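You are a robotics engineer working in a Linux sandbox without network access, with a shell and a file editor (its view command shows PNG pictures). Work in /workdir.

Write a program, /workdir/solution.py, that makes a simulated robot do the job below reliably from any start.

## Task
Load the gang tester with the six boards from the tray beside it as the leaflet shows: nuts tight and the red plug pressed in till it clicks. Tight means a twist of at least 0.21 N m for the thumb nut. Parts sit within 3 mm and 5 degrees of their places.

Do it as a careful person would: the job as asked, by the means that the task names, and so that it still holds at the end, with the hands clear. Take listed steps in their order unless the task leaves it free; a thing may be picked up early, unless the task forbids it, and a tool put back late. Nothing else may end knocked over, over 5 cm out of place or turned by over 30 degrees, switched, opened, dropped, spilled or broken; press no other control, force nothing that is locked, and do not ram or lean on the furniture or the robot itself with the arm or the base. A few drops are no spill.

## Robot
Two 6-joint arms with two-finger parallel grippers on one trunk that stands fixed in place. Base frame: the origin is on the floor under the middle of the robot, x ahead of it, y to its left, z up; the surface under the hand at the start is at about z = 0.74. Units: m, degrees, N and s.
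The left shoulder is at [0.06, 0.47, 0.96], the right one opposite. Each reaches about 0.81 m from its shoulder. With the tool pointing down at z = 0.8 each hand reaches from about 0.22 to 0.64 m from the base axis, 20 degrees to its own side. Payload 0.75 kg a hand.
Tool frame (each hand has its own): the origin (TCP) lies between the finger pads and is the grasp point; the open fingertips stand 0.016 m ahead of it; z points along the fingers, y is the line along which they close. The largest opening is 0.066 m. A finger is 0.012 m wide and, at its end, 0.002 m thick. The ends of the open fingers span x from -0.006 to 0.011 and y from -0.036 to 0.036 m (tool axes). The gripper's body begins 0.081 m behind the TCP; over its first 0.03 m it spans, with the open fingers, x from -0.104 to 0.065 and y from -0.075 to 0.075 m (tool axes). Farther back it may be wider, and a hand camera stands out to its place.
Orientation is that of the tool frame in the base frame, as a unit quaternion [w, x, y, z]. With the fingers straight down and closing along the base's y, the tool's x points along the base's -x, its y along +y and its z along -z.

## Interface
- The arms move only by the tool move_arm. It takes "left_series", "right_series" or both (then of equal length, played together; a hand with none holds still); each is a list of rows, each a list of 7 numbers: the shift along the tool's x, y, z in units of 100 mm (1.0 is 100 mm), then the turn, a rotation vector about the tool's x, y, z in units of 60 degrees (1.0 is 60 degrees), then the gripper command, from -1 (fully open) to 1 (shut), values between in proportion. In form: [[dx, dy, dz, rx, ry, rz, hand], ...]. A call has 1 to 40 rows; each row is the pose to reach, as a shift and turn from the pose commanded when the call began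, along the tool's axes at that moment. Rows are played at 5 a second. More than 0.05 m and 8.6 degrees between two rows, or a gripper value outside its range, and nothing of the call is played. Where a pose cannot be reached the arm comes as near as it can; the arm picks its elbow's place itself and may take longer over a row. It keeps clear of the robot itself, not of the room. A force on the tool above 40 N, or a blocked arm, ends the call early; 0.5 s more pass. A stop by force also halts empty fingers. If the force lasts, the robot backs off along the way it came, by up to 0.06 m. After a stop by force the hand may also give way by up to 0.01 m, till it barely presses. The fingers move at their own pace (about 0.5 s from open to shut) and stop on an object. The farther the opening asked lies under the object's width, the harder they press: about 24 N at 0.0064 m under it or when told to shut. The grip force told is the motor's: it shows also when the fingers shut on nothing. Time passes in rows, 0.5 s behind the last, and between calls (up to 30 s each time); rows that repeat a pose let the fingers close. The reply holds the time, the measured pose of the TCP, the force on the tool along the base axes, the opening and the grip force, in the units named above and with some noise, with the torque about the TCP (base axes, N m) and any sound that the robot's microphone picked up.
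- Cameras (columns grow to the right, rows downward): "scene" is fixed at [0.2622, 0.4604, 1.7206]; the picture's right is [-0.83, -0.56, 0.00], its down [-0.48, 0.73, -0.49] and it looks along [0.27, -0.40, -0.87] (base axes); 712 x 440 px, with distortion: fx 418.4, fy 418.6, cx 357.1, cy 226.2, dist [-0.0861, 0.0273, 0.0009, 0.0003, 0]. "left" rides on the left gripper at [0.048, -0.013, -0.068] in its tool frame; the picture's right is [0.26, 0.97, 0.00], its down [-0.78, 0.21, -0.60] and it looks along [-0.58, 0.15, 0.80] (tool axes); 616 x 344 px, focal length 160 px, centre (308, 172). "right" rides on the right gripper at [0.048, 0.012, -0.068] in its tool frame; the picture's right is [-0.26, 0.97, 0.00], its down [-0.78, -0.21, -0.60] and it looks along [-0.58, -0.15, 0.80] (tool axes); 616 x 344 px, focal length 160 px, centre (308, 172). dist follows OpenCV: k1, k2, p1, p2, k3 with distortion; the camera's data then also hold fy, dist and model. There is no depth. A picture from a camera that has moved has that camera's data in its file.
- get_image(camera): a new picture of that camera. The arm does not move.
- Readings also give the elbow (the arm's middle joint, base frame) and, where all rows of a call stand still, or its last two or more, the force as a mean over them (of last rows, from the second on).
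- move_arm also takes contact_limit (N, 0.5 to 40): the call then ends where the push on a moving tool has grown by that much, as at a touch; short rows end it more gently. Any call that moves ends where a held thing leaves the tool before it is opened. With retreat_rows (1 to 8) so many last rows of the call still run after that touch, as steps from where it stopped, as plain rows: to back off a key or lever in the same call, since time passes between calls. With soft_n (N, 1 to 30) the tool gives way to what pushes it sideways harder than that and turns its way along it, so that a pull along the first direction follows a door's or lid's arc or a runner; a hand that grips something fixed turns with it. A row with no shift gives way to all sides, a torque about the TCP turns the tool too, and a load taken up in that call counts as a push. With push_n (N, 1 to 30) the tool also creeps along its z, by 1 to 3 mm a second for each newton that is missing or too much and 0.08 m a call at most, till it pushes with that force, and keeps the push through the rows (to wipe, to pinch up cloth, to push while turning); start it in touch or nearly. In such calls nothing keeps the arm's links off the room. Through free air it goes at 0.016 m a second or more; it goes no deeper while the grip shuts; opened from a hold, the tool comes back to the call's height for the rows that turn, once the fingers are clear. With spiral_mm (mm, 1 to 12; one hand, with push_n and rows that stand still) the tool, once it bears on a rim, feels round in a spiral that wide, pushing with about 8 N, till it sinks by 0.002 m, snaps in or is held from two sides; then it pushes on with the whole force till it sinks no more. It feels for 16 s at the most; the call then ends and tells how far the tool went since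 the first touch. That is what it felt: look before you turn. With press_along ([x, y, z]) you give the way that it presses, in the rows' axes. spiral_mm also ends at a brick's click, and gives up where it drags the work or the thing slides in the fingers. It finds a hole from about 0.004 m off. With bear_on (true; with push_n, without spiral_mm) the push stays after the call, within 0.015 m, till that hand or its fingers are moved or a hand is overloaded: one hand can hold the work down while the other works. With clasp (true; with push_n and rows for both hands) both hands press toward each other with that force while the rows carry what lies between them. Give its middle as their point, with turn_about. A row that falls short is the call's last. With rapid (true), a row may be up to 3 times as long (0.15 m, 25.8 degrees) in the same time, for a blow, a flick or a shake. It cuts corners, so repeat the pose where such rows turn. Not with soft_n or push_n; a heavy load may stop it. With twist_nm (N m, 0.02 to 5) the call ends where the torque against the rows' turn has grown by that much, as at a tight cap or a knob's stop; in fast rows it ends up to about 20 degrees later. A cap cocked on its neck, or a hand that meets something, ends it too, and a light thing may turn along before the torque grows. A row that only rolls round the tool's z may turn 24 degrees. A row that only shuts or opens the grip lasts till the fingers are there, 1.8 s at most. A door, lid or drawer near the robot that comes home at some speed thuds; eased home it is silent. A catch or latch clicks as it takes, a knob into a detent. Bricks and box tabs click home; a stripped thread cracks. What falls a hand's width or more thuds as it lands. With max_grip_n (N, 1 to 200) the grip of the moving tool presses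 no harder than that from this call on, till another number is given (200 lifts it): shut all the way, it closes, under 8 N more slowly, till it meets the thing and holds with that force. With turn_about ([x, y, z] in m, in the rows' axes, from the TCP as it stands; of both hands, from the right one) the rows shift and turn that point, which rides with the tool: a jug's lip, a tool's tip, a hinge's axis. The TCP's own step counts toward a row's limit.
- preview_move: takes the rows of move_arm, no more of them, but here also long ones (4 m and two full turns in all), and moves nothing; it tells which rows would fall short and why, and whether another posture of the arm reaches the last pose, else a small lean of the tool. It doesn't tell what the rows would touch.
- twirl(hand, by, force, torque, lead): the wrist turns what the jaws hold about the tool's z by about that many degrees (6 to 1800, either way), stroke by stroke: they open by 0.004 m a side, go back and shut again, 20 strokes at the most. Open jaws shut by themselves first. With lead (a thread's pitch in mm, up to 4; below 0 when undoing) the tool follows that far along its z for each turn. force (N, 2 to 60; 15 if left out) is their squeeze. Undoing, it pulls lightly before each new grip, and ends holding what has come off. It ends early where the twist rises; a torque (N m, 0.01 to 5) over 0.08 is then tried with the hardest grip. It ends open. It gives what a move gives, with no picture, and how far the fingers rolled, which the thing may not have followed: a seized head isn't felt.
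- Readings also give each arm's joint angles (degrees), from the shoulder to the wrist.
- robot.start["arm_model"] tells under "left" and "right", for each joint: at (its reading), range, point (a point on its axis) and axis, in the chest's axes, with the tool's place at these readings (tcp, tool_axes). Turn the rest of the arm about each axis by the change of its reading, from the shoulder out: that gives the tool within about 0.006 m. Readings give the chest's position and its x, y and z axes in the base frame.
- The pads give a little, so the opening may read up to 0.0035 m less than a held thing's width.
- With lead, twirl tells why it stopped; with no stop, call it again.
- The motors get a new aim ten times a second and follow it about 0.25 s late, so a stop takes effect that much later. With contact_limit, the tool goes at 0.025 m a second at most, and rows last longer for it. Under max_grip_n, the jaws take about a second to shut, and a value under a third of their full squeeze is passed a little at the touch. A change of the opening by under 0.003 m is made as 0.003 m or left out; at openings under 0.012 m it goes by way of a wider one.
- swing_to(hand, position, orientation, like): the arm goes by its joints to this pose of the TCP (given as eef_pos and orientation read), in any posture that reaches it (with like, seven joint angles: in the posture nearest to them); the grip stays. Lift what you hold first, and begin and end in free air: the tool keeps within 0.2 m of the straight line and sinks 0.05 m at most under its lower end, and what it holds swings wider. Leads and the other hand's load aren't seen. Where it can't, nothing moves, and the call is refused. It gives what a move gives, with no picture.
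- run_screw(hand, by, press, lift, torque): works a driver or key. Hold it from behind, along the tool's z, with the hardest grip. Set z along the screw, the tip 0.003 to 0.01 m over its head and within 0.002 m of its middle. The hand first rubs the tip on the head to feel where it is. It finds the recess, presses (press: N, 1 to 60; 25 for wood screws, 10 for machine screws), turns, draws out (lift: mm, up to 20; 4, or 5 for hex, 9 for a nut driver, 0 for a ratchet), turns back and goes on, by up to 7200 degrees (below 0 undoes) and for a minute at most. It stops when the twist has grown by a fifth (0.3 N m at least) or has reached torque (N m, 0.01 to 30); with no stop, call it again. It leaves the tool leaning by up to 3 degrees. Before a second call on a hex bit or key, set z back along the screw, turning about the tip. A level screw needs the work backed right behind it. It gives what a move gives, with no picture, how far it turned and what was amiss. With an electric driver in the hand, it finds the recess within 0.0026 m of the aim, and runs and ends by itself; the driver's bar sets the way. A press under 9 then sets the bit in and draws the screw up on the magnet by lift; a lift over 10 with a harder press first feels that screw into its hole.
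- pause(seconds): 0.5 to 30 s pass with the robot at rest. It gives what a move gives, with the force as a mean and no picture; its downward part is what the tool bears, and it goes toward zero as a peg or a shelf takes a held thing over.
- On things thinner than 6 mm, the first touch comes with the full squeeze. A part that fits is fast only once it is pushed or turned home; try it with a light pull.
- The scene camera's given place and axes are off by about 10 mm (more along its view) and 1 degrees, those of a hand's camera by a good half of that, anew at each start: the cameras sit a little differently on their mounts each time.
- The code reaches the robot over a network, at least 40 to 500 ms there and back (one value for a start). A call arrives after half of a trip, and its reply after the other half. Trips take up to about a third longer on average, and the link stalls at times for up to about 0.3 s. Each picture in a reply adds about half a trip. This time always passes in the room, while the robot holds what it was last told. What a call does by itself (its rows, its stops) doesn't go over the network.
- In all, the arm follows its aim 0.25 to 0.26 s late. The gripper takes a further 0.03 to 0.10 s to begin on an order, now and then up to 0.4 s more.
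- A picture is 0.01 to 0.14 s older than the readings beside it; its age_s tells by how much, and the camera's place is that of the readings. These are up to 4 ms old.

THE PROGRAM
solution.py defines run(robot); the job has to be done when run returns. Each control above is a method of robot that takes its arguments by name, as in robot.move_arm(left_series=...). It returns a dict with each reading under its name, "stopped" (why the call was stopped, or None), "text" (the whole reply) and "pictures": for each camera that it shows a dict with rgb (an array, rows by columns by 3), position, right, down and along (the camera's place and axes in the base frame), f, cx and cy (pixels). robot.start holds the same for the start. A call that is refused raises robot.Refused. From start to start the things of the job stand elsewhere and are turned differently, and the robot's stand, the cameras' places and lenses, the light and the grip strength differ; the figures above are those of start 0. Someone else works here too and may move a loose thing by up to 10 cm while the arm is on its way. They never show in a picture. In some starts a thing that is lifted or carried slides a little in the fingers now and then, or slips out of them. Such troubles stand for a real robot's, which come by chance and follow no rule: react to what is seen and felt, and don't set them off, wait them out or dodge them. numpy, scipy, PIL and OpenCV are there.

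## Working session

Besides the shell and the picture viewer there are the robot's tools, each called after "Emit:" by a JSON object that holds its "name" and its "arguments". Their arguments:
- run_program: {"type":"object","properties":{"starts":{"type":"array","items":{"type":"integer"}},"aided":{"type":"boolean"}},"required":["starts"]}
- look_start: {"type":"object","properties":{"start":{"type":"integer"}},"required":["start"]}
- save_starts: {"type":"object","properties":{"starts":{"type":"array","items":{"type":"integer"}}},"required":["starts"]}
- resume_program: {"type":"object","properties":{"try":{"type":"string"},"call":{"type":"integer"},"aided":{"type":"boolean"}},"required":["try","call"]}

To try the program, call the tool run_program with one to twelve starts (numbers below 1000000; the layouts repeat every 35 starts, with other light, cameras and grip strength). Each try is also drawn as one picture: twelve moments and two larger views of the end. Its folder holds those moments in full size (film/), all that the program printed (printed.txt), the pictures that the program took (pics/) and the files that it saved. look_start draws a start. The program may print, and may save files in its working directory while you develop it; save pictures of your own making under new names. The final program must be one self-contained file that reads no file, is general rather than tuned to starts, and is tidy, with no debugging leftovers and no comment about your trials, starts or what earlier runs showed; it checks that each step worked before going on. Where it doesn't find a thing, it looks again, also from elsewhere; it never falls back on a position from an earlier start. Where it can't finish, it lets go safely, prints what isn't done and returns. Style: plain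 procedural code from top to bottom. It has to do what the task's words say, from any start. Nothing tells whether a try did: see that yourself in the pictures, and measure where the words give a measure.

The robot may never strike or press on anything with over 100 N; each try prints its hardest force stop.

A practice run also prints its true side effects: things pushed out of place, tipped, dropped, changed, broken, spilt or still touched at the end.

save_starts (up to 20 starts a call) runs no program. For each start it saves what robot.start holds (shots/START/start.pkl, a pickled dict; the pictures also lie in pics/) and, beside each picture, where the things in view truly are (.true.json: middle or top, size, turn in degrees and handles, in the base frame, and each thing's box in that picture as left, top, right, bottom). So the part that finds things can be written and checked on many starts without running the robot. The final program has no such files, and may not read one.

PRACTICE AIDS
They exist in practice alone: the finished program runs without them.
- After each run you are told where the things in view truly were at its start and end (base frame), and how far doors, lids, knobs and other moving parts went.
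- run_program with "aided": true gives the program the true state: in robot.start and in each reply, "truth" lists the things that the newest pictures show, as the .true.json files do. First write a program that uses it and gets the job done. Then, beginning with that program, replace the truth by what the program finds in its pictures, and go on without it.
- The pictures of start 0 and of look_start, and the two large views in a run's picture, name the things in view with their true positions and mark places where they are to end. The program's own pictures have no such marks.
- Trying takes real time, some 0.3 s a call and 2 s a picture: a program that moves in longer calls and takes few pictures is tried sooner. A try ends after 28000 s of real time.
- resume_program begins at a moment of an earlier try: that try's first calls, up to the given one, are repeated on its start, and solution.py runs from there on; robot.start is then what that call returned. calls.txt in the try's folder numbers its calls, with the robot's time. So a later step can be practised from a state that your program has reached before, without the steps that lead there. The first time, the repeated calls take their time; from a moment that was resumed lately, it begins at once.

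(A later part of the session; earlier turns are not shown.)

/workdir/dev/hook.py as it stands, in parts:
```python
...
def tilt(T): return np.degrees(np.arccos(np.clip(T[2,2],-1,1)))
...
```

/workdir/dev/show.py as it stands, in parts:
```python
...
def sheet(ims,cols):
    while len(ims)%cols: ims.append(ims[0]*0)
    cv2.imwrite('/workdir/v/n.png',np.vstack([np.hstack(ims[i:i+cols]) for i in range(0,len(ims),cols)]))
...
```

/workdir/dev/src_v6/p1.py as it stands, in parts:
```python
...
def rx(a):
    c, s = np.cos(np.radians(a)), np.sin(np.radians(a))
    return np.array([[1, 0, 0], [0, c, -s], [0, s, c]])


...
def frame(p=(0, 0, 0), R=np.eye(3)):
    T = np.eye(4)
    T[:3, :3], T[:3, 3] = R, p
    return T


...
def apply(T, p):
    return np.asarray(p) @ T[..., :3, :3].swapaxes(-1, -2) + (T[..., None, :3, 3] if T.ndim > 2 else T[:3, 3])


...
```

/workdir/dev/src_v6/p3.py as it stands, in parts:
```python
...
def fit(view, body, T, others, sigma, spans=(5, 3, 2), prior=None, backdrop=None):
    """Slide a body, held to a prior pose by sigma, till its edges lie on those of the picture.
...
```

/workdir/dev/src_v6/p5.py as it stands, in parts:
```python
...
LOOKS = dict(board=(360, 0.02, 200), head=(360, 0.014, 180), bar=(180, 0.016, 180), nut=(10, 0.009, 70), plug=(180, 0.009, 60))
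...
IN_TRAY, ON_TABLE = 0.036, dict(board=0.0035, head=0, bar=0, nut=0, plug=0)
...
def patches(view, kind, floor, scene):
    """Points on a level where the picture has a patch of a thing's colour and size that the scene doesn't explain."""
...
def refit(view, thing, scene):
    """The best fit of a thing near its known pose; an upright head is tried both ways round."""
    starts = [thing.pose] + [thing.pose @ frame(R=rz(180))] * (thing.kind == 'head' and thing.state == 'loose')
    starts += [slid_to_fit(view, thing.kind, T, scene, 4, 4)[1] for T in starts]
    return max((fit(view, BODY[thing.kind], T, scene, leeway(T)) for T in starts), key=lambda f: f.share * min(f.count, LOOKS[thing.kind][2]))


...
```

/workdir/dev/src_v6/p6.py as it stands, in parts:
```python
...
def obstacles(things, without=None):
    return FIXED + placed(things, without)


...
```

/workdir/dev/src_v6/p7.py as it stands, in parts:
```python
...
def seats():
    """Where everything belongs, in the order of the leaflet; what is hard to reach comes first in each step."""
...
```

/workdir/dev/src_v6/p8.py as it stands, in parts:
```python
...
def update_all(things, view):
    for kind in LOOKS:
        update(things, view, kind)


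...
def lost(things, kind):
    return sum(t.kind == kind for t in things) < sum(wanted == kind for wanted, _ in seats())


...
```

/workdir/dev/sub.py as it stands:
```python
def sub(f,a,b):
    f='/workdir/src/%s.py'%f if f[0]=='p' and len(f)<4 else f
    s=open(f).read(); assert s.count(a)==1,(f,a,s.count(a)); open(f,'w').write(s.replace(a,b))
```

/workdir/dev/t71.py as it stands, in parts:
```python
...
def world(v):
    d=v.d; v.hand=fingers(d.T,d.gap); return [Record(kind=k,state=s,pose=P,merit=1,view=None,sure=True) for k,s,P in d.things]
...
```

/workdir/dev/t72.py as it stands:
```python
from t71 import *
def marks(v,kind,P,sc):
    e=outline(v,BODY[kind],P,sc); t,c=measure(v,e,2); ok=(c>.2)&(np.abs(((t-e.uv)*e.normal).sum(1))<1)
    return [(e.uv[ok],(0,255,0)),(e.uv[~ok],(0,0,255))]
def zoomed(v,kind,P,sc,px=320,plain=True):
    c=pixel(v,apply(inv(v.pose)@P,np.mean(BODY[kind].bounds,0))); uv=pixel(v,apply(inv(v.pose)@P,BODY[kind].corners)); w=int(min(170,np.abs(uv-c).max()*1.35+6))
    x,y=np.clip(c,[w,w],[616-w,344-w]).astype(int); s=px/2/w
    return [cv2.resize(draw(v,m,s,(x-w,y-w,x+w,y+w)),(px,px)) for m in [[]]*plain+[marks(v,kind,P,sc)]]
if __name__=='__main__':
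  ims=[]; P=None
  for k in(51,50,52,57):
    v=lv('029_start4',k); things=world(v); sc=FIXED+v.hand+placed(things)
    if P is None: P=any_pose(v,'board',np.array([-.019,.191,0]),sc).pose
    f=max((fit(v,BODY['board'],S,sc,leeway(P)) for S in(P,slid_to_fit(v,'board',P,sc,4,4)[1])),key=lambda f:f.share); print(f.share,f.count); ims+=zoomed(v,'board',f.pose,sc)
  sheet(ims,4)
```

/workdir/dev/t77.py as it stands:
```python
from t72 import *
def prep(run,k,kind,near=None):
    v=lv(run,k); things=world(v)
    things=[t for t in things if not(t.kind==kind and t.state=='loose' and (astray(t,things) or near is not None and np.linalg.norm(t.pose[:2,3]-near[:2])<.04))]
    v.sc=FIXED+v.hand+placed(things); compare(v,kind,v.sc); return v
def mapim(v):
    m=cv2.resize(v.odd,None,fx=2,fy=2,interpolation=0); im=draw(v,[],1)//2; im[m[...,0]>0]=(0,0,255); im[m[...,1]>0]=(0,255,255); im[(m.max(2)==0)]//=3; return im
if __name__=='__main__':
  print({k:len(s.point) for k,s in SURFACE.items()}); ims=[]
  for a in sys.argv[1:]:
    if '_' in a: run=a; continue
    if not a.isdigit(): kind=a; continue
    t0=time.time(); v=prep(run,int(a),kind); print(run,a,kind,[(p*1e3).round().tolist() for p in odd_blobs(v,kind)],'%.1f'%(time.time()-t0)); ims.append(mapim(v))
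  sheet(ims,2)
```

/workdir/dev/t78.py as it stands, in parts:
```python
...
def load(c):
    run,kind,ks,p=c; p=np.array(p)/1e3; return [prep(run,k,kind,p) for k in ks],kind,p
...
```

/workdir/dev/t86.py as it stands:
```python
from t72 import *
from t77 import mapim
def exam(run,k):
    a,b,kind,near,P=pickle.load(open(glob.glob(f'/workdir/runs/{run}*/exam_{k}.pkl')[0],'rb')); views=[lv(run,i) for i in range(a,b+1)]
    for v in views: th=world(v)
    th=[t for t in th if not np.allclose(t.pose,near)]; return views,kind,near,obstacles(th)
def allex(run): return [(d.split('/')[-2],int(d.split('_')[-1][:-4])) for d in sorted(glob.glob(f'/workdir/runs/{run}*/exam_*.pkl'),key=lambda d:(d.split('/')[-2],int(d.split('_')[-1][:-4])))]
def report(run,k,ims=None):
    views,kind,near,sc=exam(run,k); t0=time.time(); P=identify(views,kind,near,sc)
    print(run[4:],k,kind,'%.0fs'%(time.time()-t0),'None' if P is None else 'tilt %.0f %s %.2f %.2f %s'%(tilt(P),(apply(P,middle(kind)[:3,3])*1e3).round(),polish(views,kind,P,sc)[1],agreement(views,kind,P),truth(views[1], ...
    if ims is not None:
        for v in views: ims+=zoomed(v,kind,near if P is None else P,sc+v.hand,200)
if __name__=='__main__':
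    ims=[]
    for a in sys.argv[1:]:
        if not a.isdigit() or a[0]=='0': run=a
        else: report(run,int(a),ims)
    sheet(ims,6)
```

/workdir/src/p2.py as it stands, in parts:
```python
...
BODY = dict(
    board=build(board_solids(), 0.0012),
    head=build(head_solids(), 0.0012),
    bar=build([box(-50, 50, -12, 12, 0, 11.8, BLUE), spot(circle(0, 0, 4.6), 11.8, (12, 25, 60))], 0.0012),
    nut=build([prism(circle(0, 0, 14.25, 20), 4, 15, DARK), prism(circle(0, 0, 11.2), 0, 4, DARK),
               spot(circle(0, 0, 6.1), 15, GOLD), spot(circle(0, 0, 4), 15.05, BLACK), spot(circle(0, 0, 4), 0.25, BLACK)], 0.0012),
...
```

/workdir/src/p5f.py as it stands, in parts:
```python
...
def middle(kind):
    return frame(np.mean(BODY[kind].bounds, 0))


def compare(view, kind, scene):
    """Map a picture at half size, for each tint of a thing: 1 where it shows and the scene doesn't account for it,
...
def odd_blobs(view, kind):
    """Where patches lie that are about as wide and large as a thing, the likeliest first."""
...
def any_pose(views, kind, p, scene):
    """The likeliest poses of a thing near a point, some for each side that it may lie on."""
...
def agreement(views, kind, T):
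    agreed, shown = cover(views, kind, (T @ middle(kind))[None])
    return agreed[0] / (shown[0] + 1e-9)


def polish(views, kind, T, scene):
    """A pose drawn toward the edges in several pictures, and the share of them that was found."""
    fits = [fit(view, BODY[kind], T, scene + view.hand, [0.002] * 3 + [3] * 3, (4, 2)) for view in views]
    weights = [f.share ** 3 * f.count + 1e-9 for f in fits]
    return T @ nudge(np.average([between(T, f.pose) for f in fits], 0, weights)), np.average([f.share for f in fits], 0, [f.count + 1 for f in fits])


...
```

View /workdir/v/n.png

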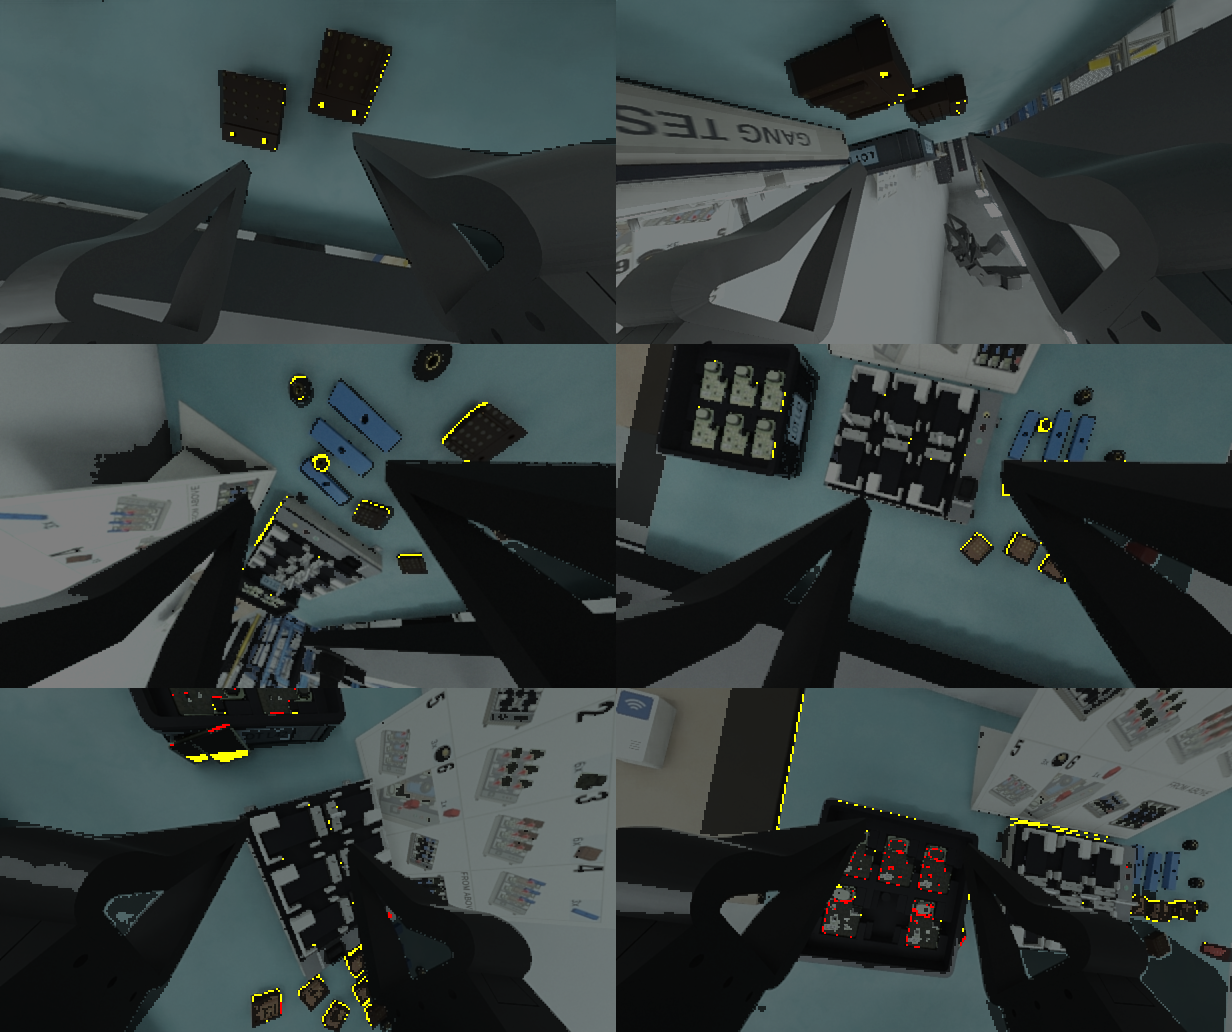

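```bash
cd /workdir/dev; export OMP_NUM_THREADS=1; python - <<'E'
from sub import sub
sub('p5f','''    odd, size = cv2.medianBlur(((view.odd.max(2) > 0) & (view.depth < 0.45)).astype(np.uint8), 3), LOOKS[kind][1]
''','''    odd, size = ((view.odd.max(2) > 0) & (view.depth < 0.45)).astype(np.uint8), LOOKS[kind][1]
    odd = cv2.medianBlur(cv2.drawContours(odd, cv2.findContours(odd, cv2.RETR_EXTERNAL, cv2.CHAIN_APPROX_SIMPLE)[0], -1, 1, cv2.FILLED), 3)
''')
sub('p5','''def update(things, view, kind):
    """Bring the upright things of a kind up to date from a picture: refit the known, add the new, drop the gone.

    A nut or a plug looks much the same when it is overturned, so one picture never makes them sure.
    """''','''def lost(things, kind):
    return sum(t.kind == kind and t.merit > 0 for t in things) < NUMBER[kind]


def update(things, view, kind, thorough=False):
    """Bring the upright things of a kind up to date from a picture: refit the known, drop the gone, add the missing.

    A head, a nut or a plug looks much the same when it is overturned, so one picture never makes them sure.
    """''')
sub('p5','''    for p in [p for floor in [ON_TABLE[kind]] + [IN_TRAY] * (kind == 'board') for p in patches(view, kind, floor, explained)]:
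''','''    floors = [ON_TABLE[kind]] + [IN_TRAY] * (kind == 'board') if thorough or lost(things, kind) else []
    for p in [p for floor in floors for p in patches(view, kind, floor, explained)]:
''')
sub('p5',"kind not in ('nut', 'plug')","kind in ('board', 'bar')")
sub('p5',"LYING = [","NUMBER = dict(board=6, head=6, bar=3, nut=3, plug=1)\nLYING = [")
sub('p8','''def lost(things, kind):
    return sum(t.kind == kind for t in things) < sum(wanted == kind for wanted, _ in seats())


''','')
sub('p9','''    for view in views:
        update_all(things, view)
''','''    for view, kind in product(views, LOOKS):
        update(things, view, kind, thorough=True)
''')
E
cat > t89.py <<'E'
from t86 import *
views,kind,near,sc=exam('032_start5',42)
for c in((-.25,.09),(-.21,.03)):
    k=[i for i,(b,T) in enumerate(sc) if b is BODY['head'] and np.linalg.norm(T[:2,3]-c)<.015][0]; near=sc[k][1]; s=sc[:k]+sc[k+1:]
    print('single',[round(refit(v,Record(kind=kind,pose=near,state='loose'),s+v.hand).share,2) for v in views])
    for v in views: compare(v,kind,s+v.hand)
    for T in any_pose(views,kind,apply(near,middle(kind)[:3,3]),s)[:8:2]+[near]:
        T,sh=polish(views,kind,T,s); T,sh=polish(views,kind,T,s); print('  tilt %.0f %.2f %.2f'%(tilt(T),sh,agreement(views,kind,T)))
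for run,k,kind in(('032_start8',4,'nut'),('032_start8',5,'nut'),('032_start0',62,'board'),('032_start0',72,'board'),('032_start0',11,'board'),('032_start5',39,'head')):
    v=lv(run,k); th=world(v); compare(v,kind,obstacles(th)+v.hand); print(run,k,[(p*1e3).round().tolist() for p in odd_blobs(v,kind)])
E
python t89.py; for d in ../runs/0[23][0-9]_start*; do grep -m10 "update" $d/log.txt 2>/dev/null| tail -1 | cut -c1-50; done | sort -k3 | awk '{$1="";print}' | cut -c1-40 | uniq -c
```

```text
single [np.float64(0.65), np.float64(0.61), np.float64(0.57)]
  tilt 3 0.43 0.90
  tilt 2 0.59 0.83
  tilt 177 0.68 0.84
  tilt 170 0.38 0.87
  tilt 2 0.63 0.81
single [np.float64(0.93), np.float64(0.71), np.float64(0.84)]
  tilt 1 0.36 0.82
  tilt 1 0.32 0.85
  tilt 177 0.35 0.83
  tilt 176 0.35 0.83
  tilt 0 0.78 0.86
032_start8 4 [[109.0, -268.0, 12.0]]
032_start8 5 []
032_start0 62 [[-102.0, 217.0, 9.0]]
032_start0 72 []
032_start0 11 []
032_start5 39 []
      1  update board0 head0 bar0 nut0 plug1 new
      6  update board0 head0 bar0 nut3 plug1 new
      1  update board6 head6 bar3 nut3 plug0 new
     15  update board6 head6 bar3 nut3 plug1 new
      3  update board6 head6 bar3 nut3 plug2 new
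      1  update board6 head6 bar3 nut4 plug1 new
      3  update board6 head6 bar4 nut3 plug1 new
      1  update board7 head6 bar3 nut3 plug2 new
```

```bash
cd /workdir/dev; export OMP_NUM_THREADS=1; cat > t90.py <<'E'
from t86 import *
for f in sorted(glob.glob('../runs/02[5-9]*/state_0.pkl')):
    A,th,n=pickle.load(open(f,'rb'))
    for kind in LOOKS:
        L=sorted([t for t in th if t.kind==kind],key=lambda t:-t.merit)
        if len(L)!=NUMBER[kind]: print(f[8:19],kind,[((t.pose[:2,3]*1e3).round().tolist(),round(t.merit)) for t in L])
views,kind,near,sc=exam('032_start5',42); ims=[]
c=(-.25,.09); k=[i for i,(b,T) in enumerate(sc) if b is BODY['head'] and np.linalg.norm(T[:2,3]-c)<.015][0]; near=sc[k][1]; s=sc[:k]+sc[k+1:]
T=near@frame([0,0,.019],rx(180))
for i in range(3): T,sh=polish(views,kind,T,s)
print(T[:3,3],sh)
for v in views:
    f=fit(v,BODY[kind],T,s+v.hand,[.002]*3+[3]*3); ims+=zoomed(v,kind,f.pose,s+v.hand,330); print(f.share,f.count)
v=lv('032_start5',27); th=world(v)
sheet(ims,4)
E
python t90.py
```

```text
025_start5/ plug [([-26.0, -509.0], 480), ([-28.0, -474.0], 32)]
025_start7/ nut [([219.0, -355.0], 295), ([-82.0, -513.0], 169), ([-99.0, -178.0], 78), ([16.0, -405.0], 65)]
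026_start16 plug [([-130.0, -464.0], 103), ([-127.0, -412.0], 38)]
029_start1/ bar [([138.0, -243.0], 401), ([160.0, -336.0], 298), ([105.0, -287.0], 228), ([128.0, -336.0], 192)]
029_start9/ board [([-98.0, 428.0], 1834), ([-129.0, 361.0], 1819), ([-4.0, 384.0], 1757), ([-34.0, 317.0], 1741), ([-159.0, 294.0], 1620), ([-65.0, 251.0], 1415), ([206.0, -175.0], 160)]
029_start9/ plug [([-25.0, -462.0], 462), ([-27.0, -432.0], 41)]
[-0.25  0.09  0.02] 0.6839609298120085
0.6851211072664359 578
0.7216828478964401 309
0.6749049429657795 526
```

View /workdir/v/n.png

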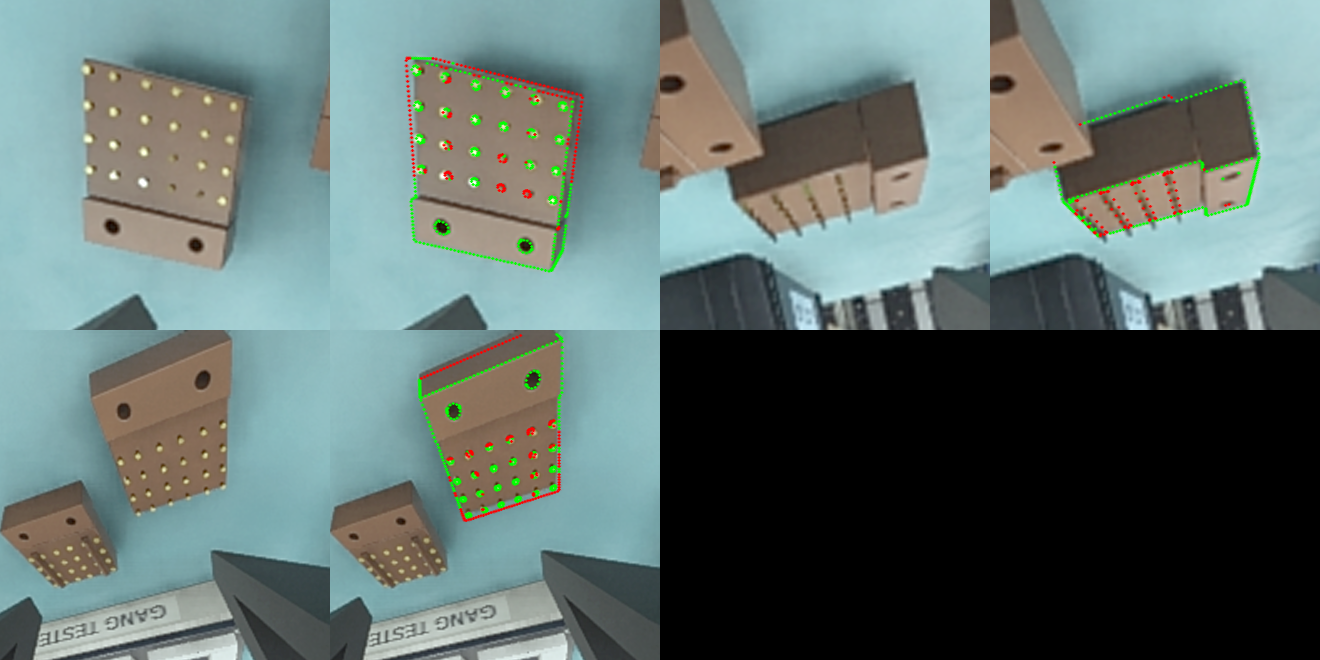

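```bash
cd /workdir && wc -l src/*.py && cat src/p1*.py src/p2*.py
```

```text
  110 src/p1.py
  177 src/p2.py
  133 src/p3.py
   93 src/p4.py
  159 src/p5.py
  159 src/p5f.py
  141 src/p6.py
  185 src/p7.py
  320 src/p8.py
   70 src/p8n.py
  113 src/p9.py
 1660 total
"""Loads the gang tester: boards, probe heads, clamp bars, thumb nuts and the interlock plug.

Things are found by fitting solid models to the edges in the hand cameras' pictures. Poses are 4 x 4
matrices in the tester's frame: origin on the table under the middle stud, axes as the robot's base.
"""
from contextlib import suppress
from itertools import product
from types import SimpleNamespace as Record

import cv2
import numpy as np
from scipy.spatial import ConvexHull
from scipy.spatial.transform import Rotation


# ---------------------------------------------------------------- geometry

def rx(a):
    c, s = np.cos(np.radians(a)), np.sin(np.radians(a))
    return np.array([[1, 0, 0], [0, c, -s], [0, s, c]])


def ry(a):
    c, s = np.cos(np.radians(a)), np.sin(np.radians(a))
    return np.array([[c, 0, s], [0, 1, 0], [-s, 0, c]])


def rz(a):
    c, s = np.cos(np.radians(a)), np.sin(np.radians(a))
    return np.array([[c, -s, 0], [s, c, 0], [0, 0, 1]])


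def frame(p=(0, 0, 0), R=np.eye(3)):
    T = np.eye(4)
    T[:3, :3], T[:3, 3] = R, p
    return T


def inv(T):
    return frame(-T[:3, :3].T @ T[:3, 3], T[:3, :3].T)


def apply(T, p):
    return np.asarray(p) @ T[..., :3, :3].swapaxes(-1, -2) + (T[..., None, :3, 3] if T.ndim > 2 else T[:3, 3])


def nudge(x):
    """The pose for a shift (m) and a rotation vector (degrees)."""
    return frame(x[:3], Rotation.from_rotvec(x[3:], degrees=True).as_matrix())


def between(A, B):
    """The shift and rotation vector that lead from A to B, in A's axes."""
    D = inv(A) @ B
    return np.r_[D[:3, 3], Rotation.from_matrix(D[:3, :3]).as_rotvec(degrees=True)]


def raised(T, height):
    return frame([0, 0, height]) @ T


def heading(T):
    return np.degrees(np.arctan2(T[1, 0], T[0, 0]))


def unit(v):
    return v / (np.linalg.norm(v, axis=-1, keepdims=True) + 1e-12)


def tool_pose(p, yaw=0, pitch=0, roll=0):
    """A hand at p that points down, leaning its fingers by pitch toward the direction yaw."""
    return frame(p, rz(yaw) @ ry(180 - pitch) @ rz(roll))


# ---------------------------------------------------------------- the arms' kinematics, in the base frame

UPPER, FOREARM, HAND, BEND = 0.30594, 0.3, 0.1997, 11.31


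def shoulder(side):
    return np.array([0.06, -0.47 * side, 0.96])


def forward(side, q):
    A = rz(side * q[0])
    B = A @ ry(q[1] + q[2])
    R = B @ rz(side * q[3]) @ ry(q[4]) @ rz(side * q[5])
    return frame(shoulder(side) + UPPER * (A @ ry(q[1] + BEND))[:, 2] + FOREARM * B[:, 2] + HAND * R[:, 2], R)


def inverse(side, T):
    """Joint angles for a tool pose, elbow up. Out of reach, the elbow comes out straight."""
    w = T[:3, 3] - HAND * T[:3, 2] - shoulder(side)
    bend = np.arccos(np.clip((w @ w - UPPER ** 2 - FOREARM ** 2) / (2 * UPPER * FOREARM), -1, 1))
    rise = np.arctan2(np.hypot(w[0], w[1]), w[2]) - np.arctan2(FOREARM * np.sin(bend), UPPER + FOREARM * np.cos(bend))
    waist = np.arctan2(w[1], w[0])
    M = (rz(np.degrees(waist)) @ ry(np.degrees(rise + bend))).T @ T[:3, :3]
    q = [side * waist, rise, bend, side * np.arctan2(M[1, 2], M[0, 2]), np.arccos(np.clip(M[2, 2], -1, 1)),
         side * np.arctan2(M[2, 1], -M[2, 0])]
    return np.degrees(q) + [0, -BEND, BEND, 0, 0, 0]


def levers(side, q):
    """How far the upper arm, the forearm and the hand stick out, and the hand's pull on the wrist's first two joints."""
    A = rz(side * q[0])
    B = A @ ry(q[1] + q[2])
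    C = B @ rz(side * q[3])
    hand = (C @ ry(q[4]))[:, 2]
    return np.array([np.sin(np.radians(q[1] + BEND)), B[:, 2] @ A[:, 0], hand @ A[:, 0],
                     side * (hand[0] * B[1, 2] - hand[1] * B[0, 2]), hand[0] * C[1, 1] - hand[1] * C[0, 1]])


# ---------------------------------------------------------------- solid models, given in mm

WHITE, GREY, STEEL, CASE = (206, 228, 224), (160, 178, 172), (148, 170, 168), (160, 180, 170)
PLATE, PAD, PANEL, FOAM, DARK = (40, 44, 47), (62, 69, 76), (100, 112, 113), (53, 60, 66), (49, 55, 54)
TEAL, GREEN, MOSS, BROWN, GOLD = (110, 165, 170), (163, 188, 153), (105, 132, 98), (120, 82, 55), (205, 175, 90)
BLUE, RED, BLACK, RIM = (82, 136, 220), (200, 75, 68), (22, 25, 25), (70, 82, 89)
COLUMN, BAR_TOP = 0.082, 0.0882


def hull(points, colour, edges=True):
    return np.array(points, float) / 1000, np.array(colour, float), edges


def box(x0, x1, y0, y1, z0, z1, colour, edges=True):
    return hull(list(product((x0, x1), (y0, y1), (z0, z1))), colour, edges)


def prism(corners, z0, z1, colour, edges=True):
    return hull([(x, y, z) for x, y in corners for z in (z0, z1)], colour, edges)


def circle(x, y, r, n=16):
    return [(x + r * np.cos(a), y + r * np.sin(a)) for a in np.arange(n) * 2 * np.pi / n]


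def rounded(x, y, a, b, r):
    return [(x + s * (a - r + r * np.cos(u)), y + t * (b - r + r * np.sin(u)))
            for u in np.linspace(0, np.pi / 2, 5) for s, t in product((-1, 1), (-1, 1))]


def spot(corners, z, colour):
    return prism(corners, z - 0.3, z + 0.05, colour)


def moved(solids, T):
    return [(apply(T, p), colour, edges) for p, colour, edges in solids]


def build(solids, step):
    """A body of convex solids: their planes, and samples along the edges that show in pictures."""
    planes, samples = [], []
    for s, (p, _, edges) in enumerate(solids):
        h = ConvexHull(p)
        n = h.equations[:, :3]
        face = (n @ n.T > 0.9995).argmax(1)
        planes.append(h.equations[np.unique(face)])
        for i, k in product(range(len(n)), range(3)):
            j = h.neighbors[i, k]
            if i < j and face[i] != face[j]:
                a, b = p[np.delete(h.simplices[i], k)]
                count = max(1, round(np.linalg.norm(b - a) / step))
                samples += [(s, edges, *(a + (b - a) * (m + 0.5) / count), *(b - a), *n[i], *n[j]) for m in range(count)]
    samples, most = np.array(samples), max(map(len, planes))
    shown = samples[samples[:, 1] > 0]
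    centre = np.array([(p.min(0) + p.max(0)) / 2 for p, _, _ in solids])
    corners = np.vstack([p for p, _, _ in solids])
    return Record(planes=np.array([np.pad(q, ((0, most - len(q)), (0, 0)), 'edge') for q in planes]), centre=centre,
                  radius=np.array([np.linalg.norm(s[0] - c, axis=1).max() for s, c in zip(solids, centre)]),
                  colour=np.array([s[1] for s in solids]), corners=corners, size=np.linalg.norm(corners, axis=1).max(),
                  bounds=(corners.min(0), corners.max(0)),
                  skin=np.vstack([corners, samples[::int(0.003 / step) + 1, 2:5]]), solid=shown[:, 0].astype(int),
                  point=shown[:, 2:5], tangent=unit(shown[:, 5:8]), n1=shown[:, 8:11], n2=shown[:, 11:14])


def tester_solids():
    nest = [box(5.9, 23.1, -23.9, 23.9, 46, 55.5, GREY), box(27.2, 104.9, -21.9, 21.9, 46, 51.8, PAD),
            box(23.2, 40.2, 28.7, 33.9, 46, 55.3, WHITE), box(23.2, 40.2, -33.9, -28.7, 46, 55.3, WHITE),
            box(108.8, 114, -33.9, 33.9, 46, 55.3, WHITE), box(90, 114, 28.7, 33.9, 46, 55.3, WHITE),
            box(76.8, 114, -33.9, -11.7, 46, 55.3, WHITE)]
    nest += [prism(circle(14.6, y, 1.8, 6), 55, 67.5, STEEL, False) for y in (-13, 13)]
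    solids = [box(-123.6, 123.6, -128.4, 125.5, 38.3, 46, PLATE), box(-123.6, 123.6, -169.6, -128.4, 38.3, 45.6, PANEL),
              box(-123.6, 123.6, -169.6, 125.5, 0, 38.3, CASE, False)]
    for y in (COLUMN, 0, -COLUMN):
        solids += moved(nest, frame([0, y, 0])) + moved(nest, frame([0, y, 0], rz(180)))
        solids += moved([prism(circle(0, 0, 3.6, 8), 46, 78, PANEL, False), prism(circle(0, 0, 4.1, 12), 78, 102.5, STEEL)],
                        frame([0, y, 0]))
    solids += [box(-76.8, -42.8, y, y + 2.3, 45, 55.9, BLACK) for y in (-160.9, -139)]
    solids += [box(-76, -43, -160, -137, 45, 46, BLACK, False)]
    solids += [box(x - 11, x + 11, -186, 142, 0, 2, DARK, False) for x in (-100, 100)]
    solids += [prism(circle(x, -149.5, 6, 8), 45, 48, lamp, False) for x, lamp in ((56, RED), (82, GREEN))]
    return solids + [box(x, x + 2.3, -160.9, -136.7, 45, 55.9, BLACK) for x in (-76.8, -45.1)]


def board_solids():
    wide = [(-42, -25), (-39, -28), (10.1, -28), (10.1, 28), (-39, 28), (-42, 25)]
    narrow = [(10.1, -11), (39, -11), (42, -8), (42, 25), (39, 28), (10.1, 28)]
    return [prism(wide, -0.3, 1.6, GREEN), prism(wide, -0.35, -0.2, MOSS, False), box(-39.7, 9, -26.9, 26.9, -3, -0.3, DARK),
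            prism(narrow, -0.3, 1.6, GREEN), prism(narrow, -0.35, -0.2, MOSS, False), box(13, 39.7, -8.7, 26.9, -3, -0.3, DARK),
            prism(rounded(26.9, 8.5, 12.2, 17.5, 10.6), 1.6, 6.3, DARK), spot(rounded(26.9, 8.5, 8.1, 13.4, 7.6), 6.3, (170, 190, 160)),
            box(-1.7, 10.4, -27.2, -13.3, 1.6, 6.6, DARK), box(-19.9, -12, 8, 16, 1.6, 2, DARK),
            box(-29.2, -24.8, -11, -5, 1.6, 2, DARK), box(0.2, 3.9, 16.6, 21.5, 1.6, 2, DARK)]


def head_solids():
    solids = [box(-25, -11.6, -21.9, 21.9, 0.3, 18.7, BROWN), box(-11.6, 25, -21.9, 21.9, 3.2, 18.7, BROWN)]
    for s in (-1, 1):
        solids.append(hull([(x, s * y, z) for x in (-7.7, 23.6) for y, z in ((12.7, 18), (16.5, 18), (14.2, 23), (16.5, 23))], BROWN))
        solids.append(prism(circle(-18.4, s * 13, 2.2, 12), 0.25, 18.75, BLACK))
        solids += [spot(circle(-2.8 + 8.5 * i, s * y, 1.5, 8), 18.7, GOLD) for i in range(4) for y in (3.9, 19.5)]
        solids += [spot(circle(-2.8 + 8.5 * i, s * y, 1.1, 6), 3.3, GOLD) for i in range(4) for y in (3.9, 11.7, 19.5)]
    return solids


def tray_solids():
    solids = [box(-66, 65, -125, 125, 0, 22, FOAM, False)]
    for width, low, colour in ((4, 0, FOAM), (10, 55, RIM)):
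        solids += [box(-119.5 - width, 119.5 + width, s * 125, s * (125 + width), low, 62, colour) for s in (-1, 1)]
        solids += [box(s * 119.5, s * (119.5 + width), -125 - width, 125 + width, low, 62, colour) for s in (-1, 1)]
    for x0, x1 in ((-120, -66), (-39, 39), (65, 120)):
        solids.append(box(x0, x1, -125, 125, 0, 32, FOAM, False))
        solids += [box(x0, x1, y0, y1, 30, 39, FOAM, False) for y0, y1 in ((-125, -105), (-43, -31), (31, 43), (105, 125))]
    return solids


def finger_solids(s):
    def cut(x, z, thickness):
        return [(x, s * 0.1 * (16 - z), z), (x, s * (0.1 * (16 - z) + thickness), z)]
    return [hull(cut(-0.44, 16, 1.9) + cut(9.44, 16, 1.9) + cut(20.2, -38, 20.4) + cut(-19.7, -38, 20.4), DARK),
            hull(cut(21, -37, 21) + cut(-20, -37, 21) + cut(-26.5, -57, 24) + cut(30.5, -48, 24) + cut(31.5, -60, 24)
                 + cut(-20.5, -85, 24) + cut(19.5, -85, 24), DARK, False),
            hull(cut(13, -10, 12.5) + cut(-9, -10, 12.5) + cut(19, -37, 25) + cut(-19, -37, 25) + cut(-20, -70, 29) + cut(20, -70, 29),
                 DARK, False)]


TESTER = build(tester_solids(), 0.0025)
TABLE = build([box(-340, 330, -700, 700, -20, 0, TEAL, False)], 1)
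FINGERS = {s: build(finger_solids(s), 0.001) for s in (-1, 1)}
PALM = build([box(-36, 32, -76, 76, -112, -78, DARK), box(-34, 34, -34, 34, -235, -112, DARK),
              hull([(x, y, z) for x, z in ((30, -84), (48, -70), (61, -74), (68, -87), (55, -97)) for y in (-24, 24)], DARK),
              hull([(x, y, z) for x, z in ((-36, -116), (-97, -95), (-112, -126), (-76, -149)) for y in (-25, 25)], DARK)], 0.008)
BODY = dict(
    board=build(board_solids(), 0.0012),
    head=build(head_solids(), 0.0012),
    bar=build([box(-50, 50, -12, 12, 0, 11.8, BLUE), spot(circle(0, 0, 4.6), 11.8, (12, 25, 60))], 0.0012),
    nut=build([prism(circle(0, 0, 14.25, 20), 4, 15, DARK), prism(circle(0, 0, 11.2), 0, 4, DARK),
               spot(circle(0, 0, 6.1), 15, GOLD), spot(circle(0, 0, 4), 15.05, BLACK), spot(circle(0, 0, 4), 0.25, BLACK)], 0.0012),
    plug=build([hull([(x, y, 23.4 + s * z) for z, r in ((8.7, 2), (9.7, 1.73), (10.43, 1), (10.7, 0)) for s in (-1, 1)
                      for x, y in rounded(0, 0, 13.5 + r, 8.4 + r, r)], RED), box(-13.6, 13.6, -9, 9, 0, 13.5, RED)], 0.001),
    tray=build(tray_solids(), 0.004),
    leaflet=build([hull([(x, y, z) for x, z in ((0, 0), (160, 0), (153, 266)) for y in (-215, 215)], WHITE)], 0.004),
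    stand=build([box(-300, 205, -650, 650, 700, 840, DARK, False)], 1))
POCKETS = [frame([x, y, 0]) for x in (-0.052, 0.052) for y in (-0.0737, 0, 0.0737)]


def fingers(T, gap):
    return [(FINGERS[s], T @ frame([0, s * gap / 2, 0])) for s in (-1, 1)]


def beyond(body, p):
    """How far points in a body's frame lie outside the box round it."""
    return np.maximum(body.bounds[0] - p, p - body.bounds[1]).max(1)


def depth_in(p, body, limit):
    """How near any of the points in its frame comes to a body, at most limit; below zero inside it."""
    p = p[beyond(body, p) < limit]
    if not len(p):
        return limit
    i, s = np.nonzero((p * p).sum(1)[:, None] - 2 * p @ body.centre.T + (body.centre ** 2).sum(1) < (body.radius + limit) ** 2)
    return (np.einsum('nfk,nk->nf', body.planes[s, :, :3], p[i]) + body.planes[s, :, 3]).max(1).min(initial=limit)


def clearance(movers, scene, limit):
    """The least distance between two lists of placed bodies, at most limit."""
    for a, A in movers:
        points = apply(A, a.skin)
        low, high = points.min(0), points.max(0)
        gaps = [np.maximum(low - B[:3, 3], B[:3, 3] - high).max() - b.size for b, B in scene]
        for b, B in (pair for pair, gap in zip(scene, gaps) if gap < limit):
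            p = (points - B[:3, 3]) @ B[:3, :3]
            if beyond(b, p).min() < limit + 0.004:
                limit = min(depth_in(p, b, limit), depth_in(apply(inv(A) @ B, b.skin), a, limit))
            if limit < 0:
                return limit
    return limit
```

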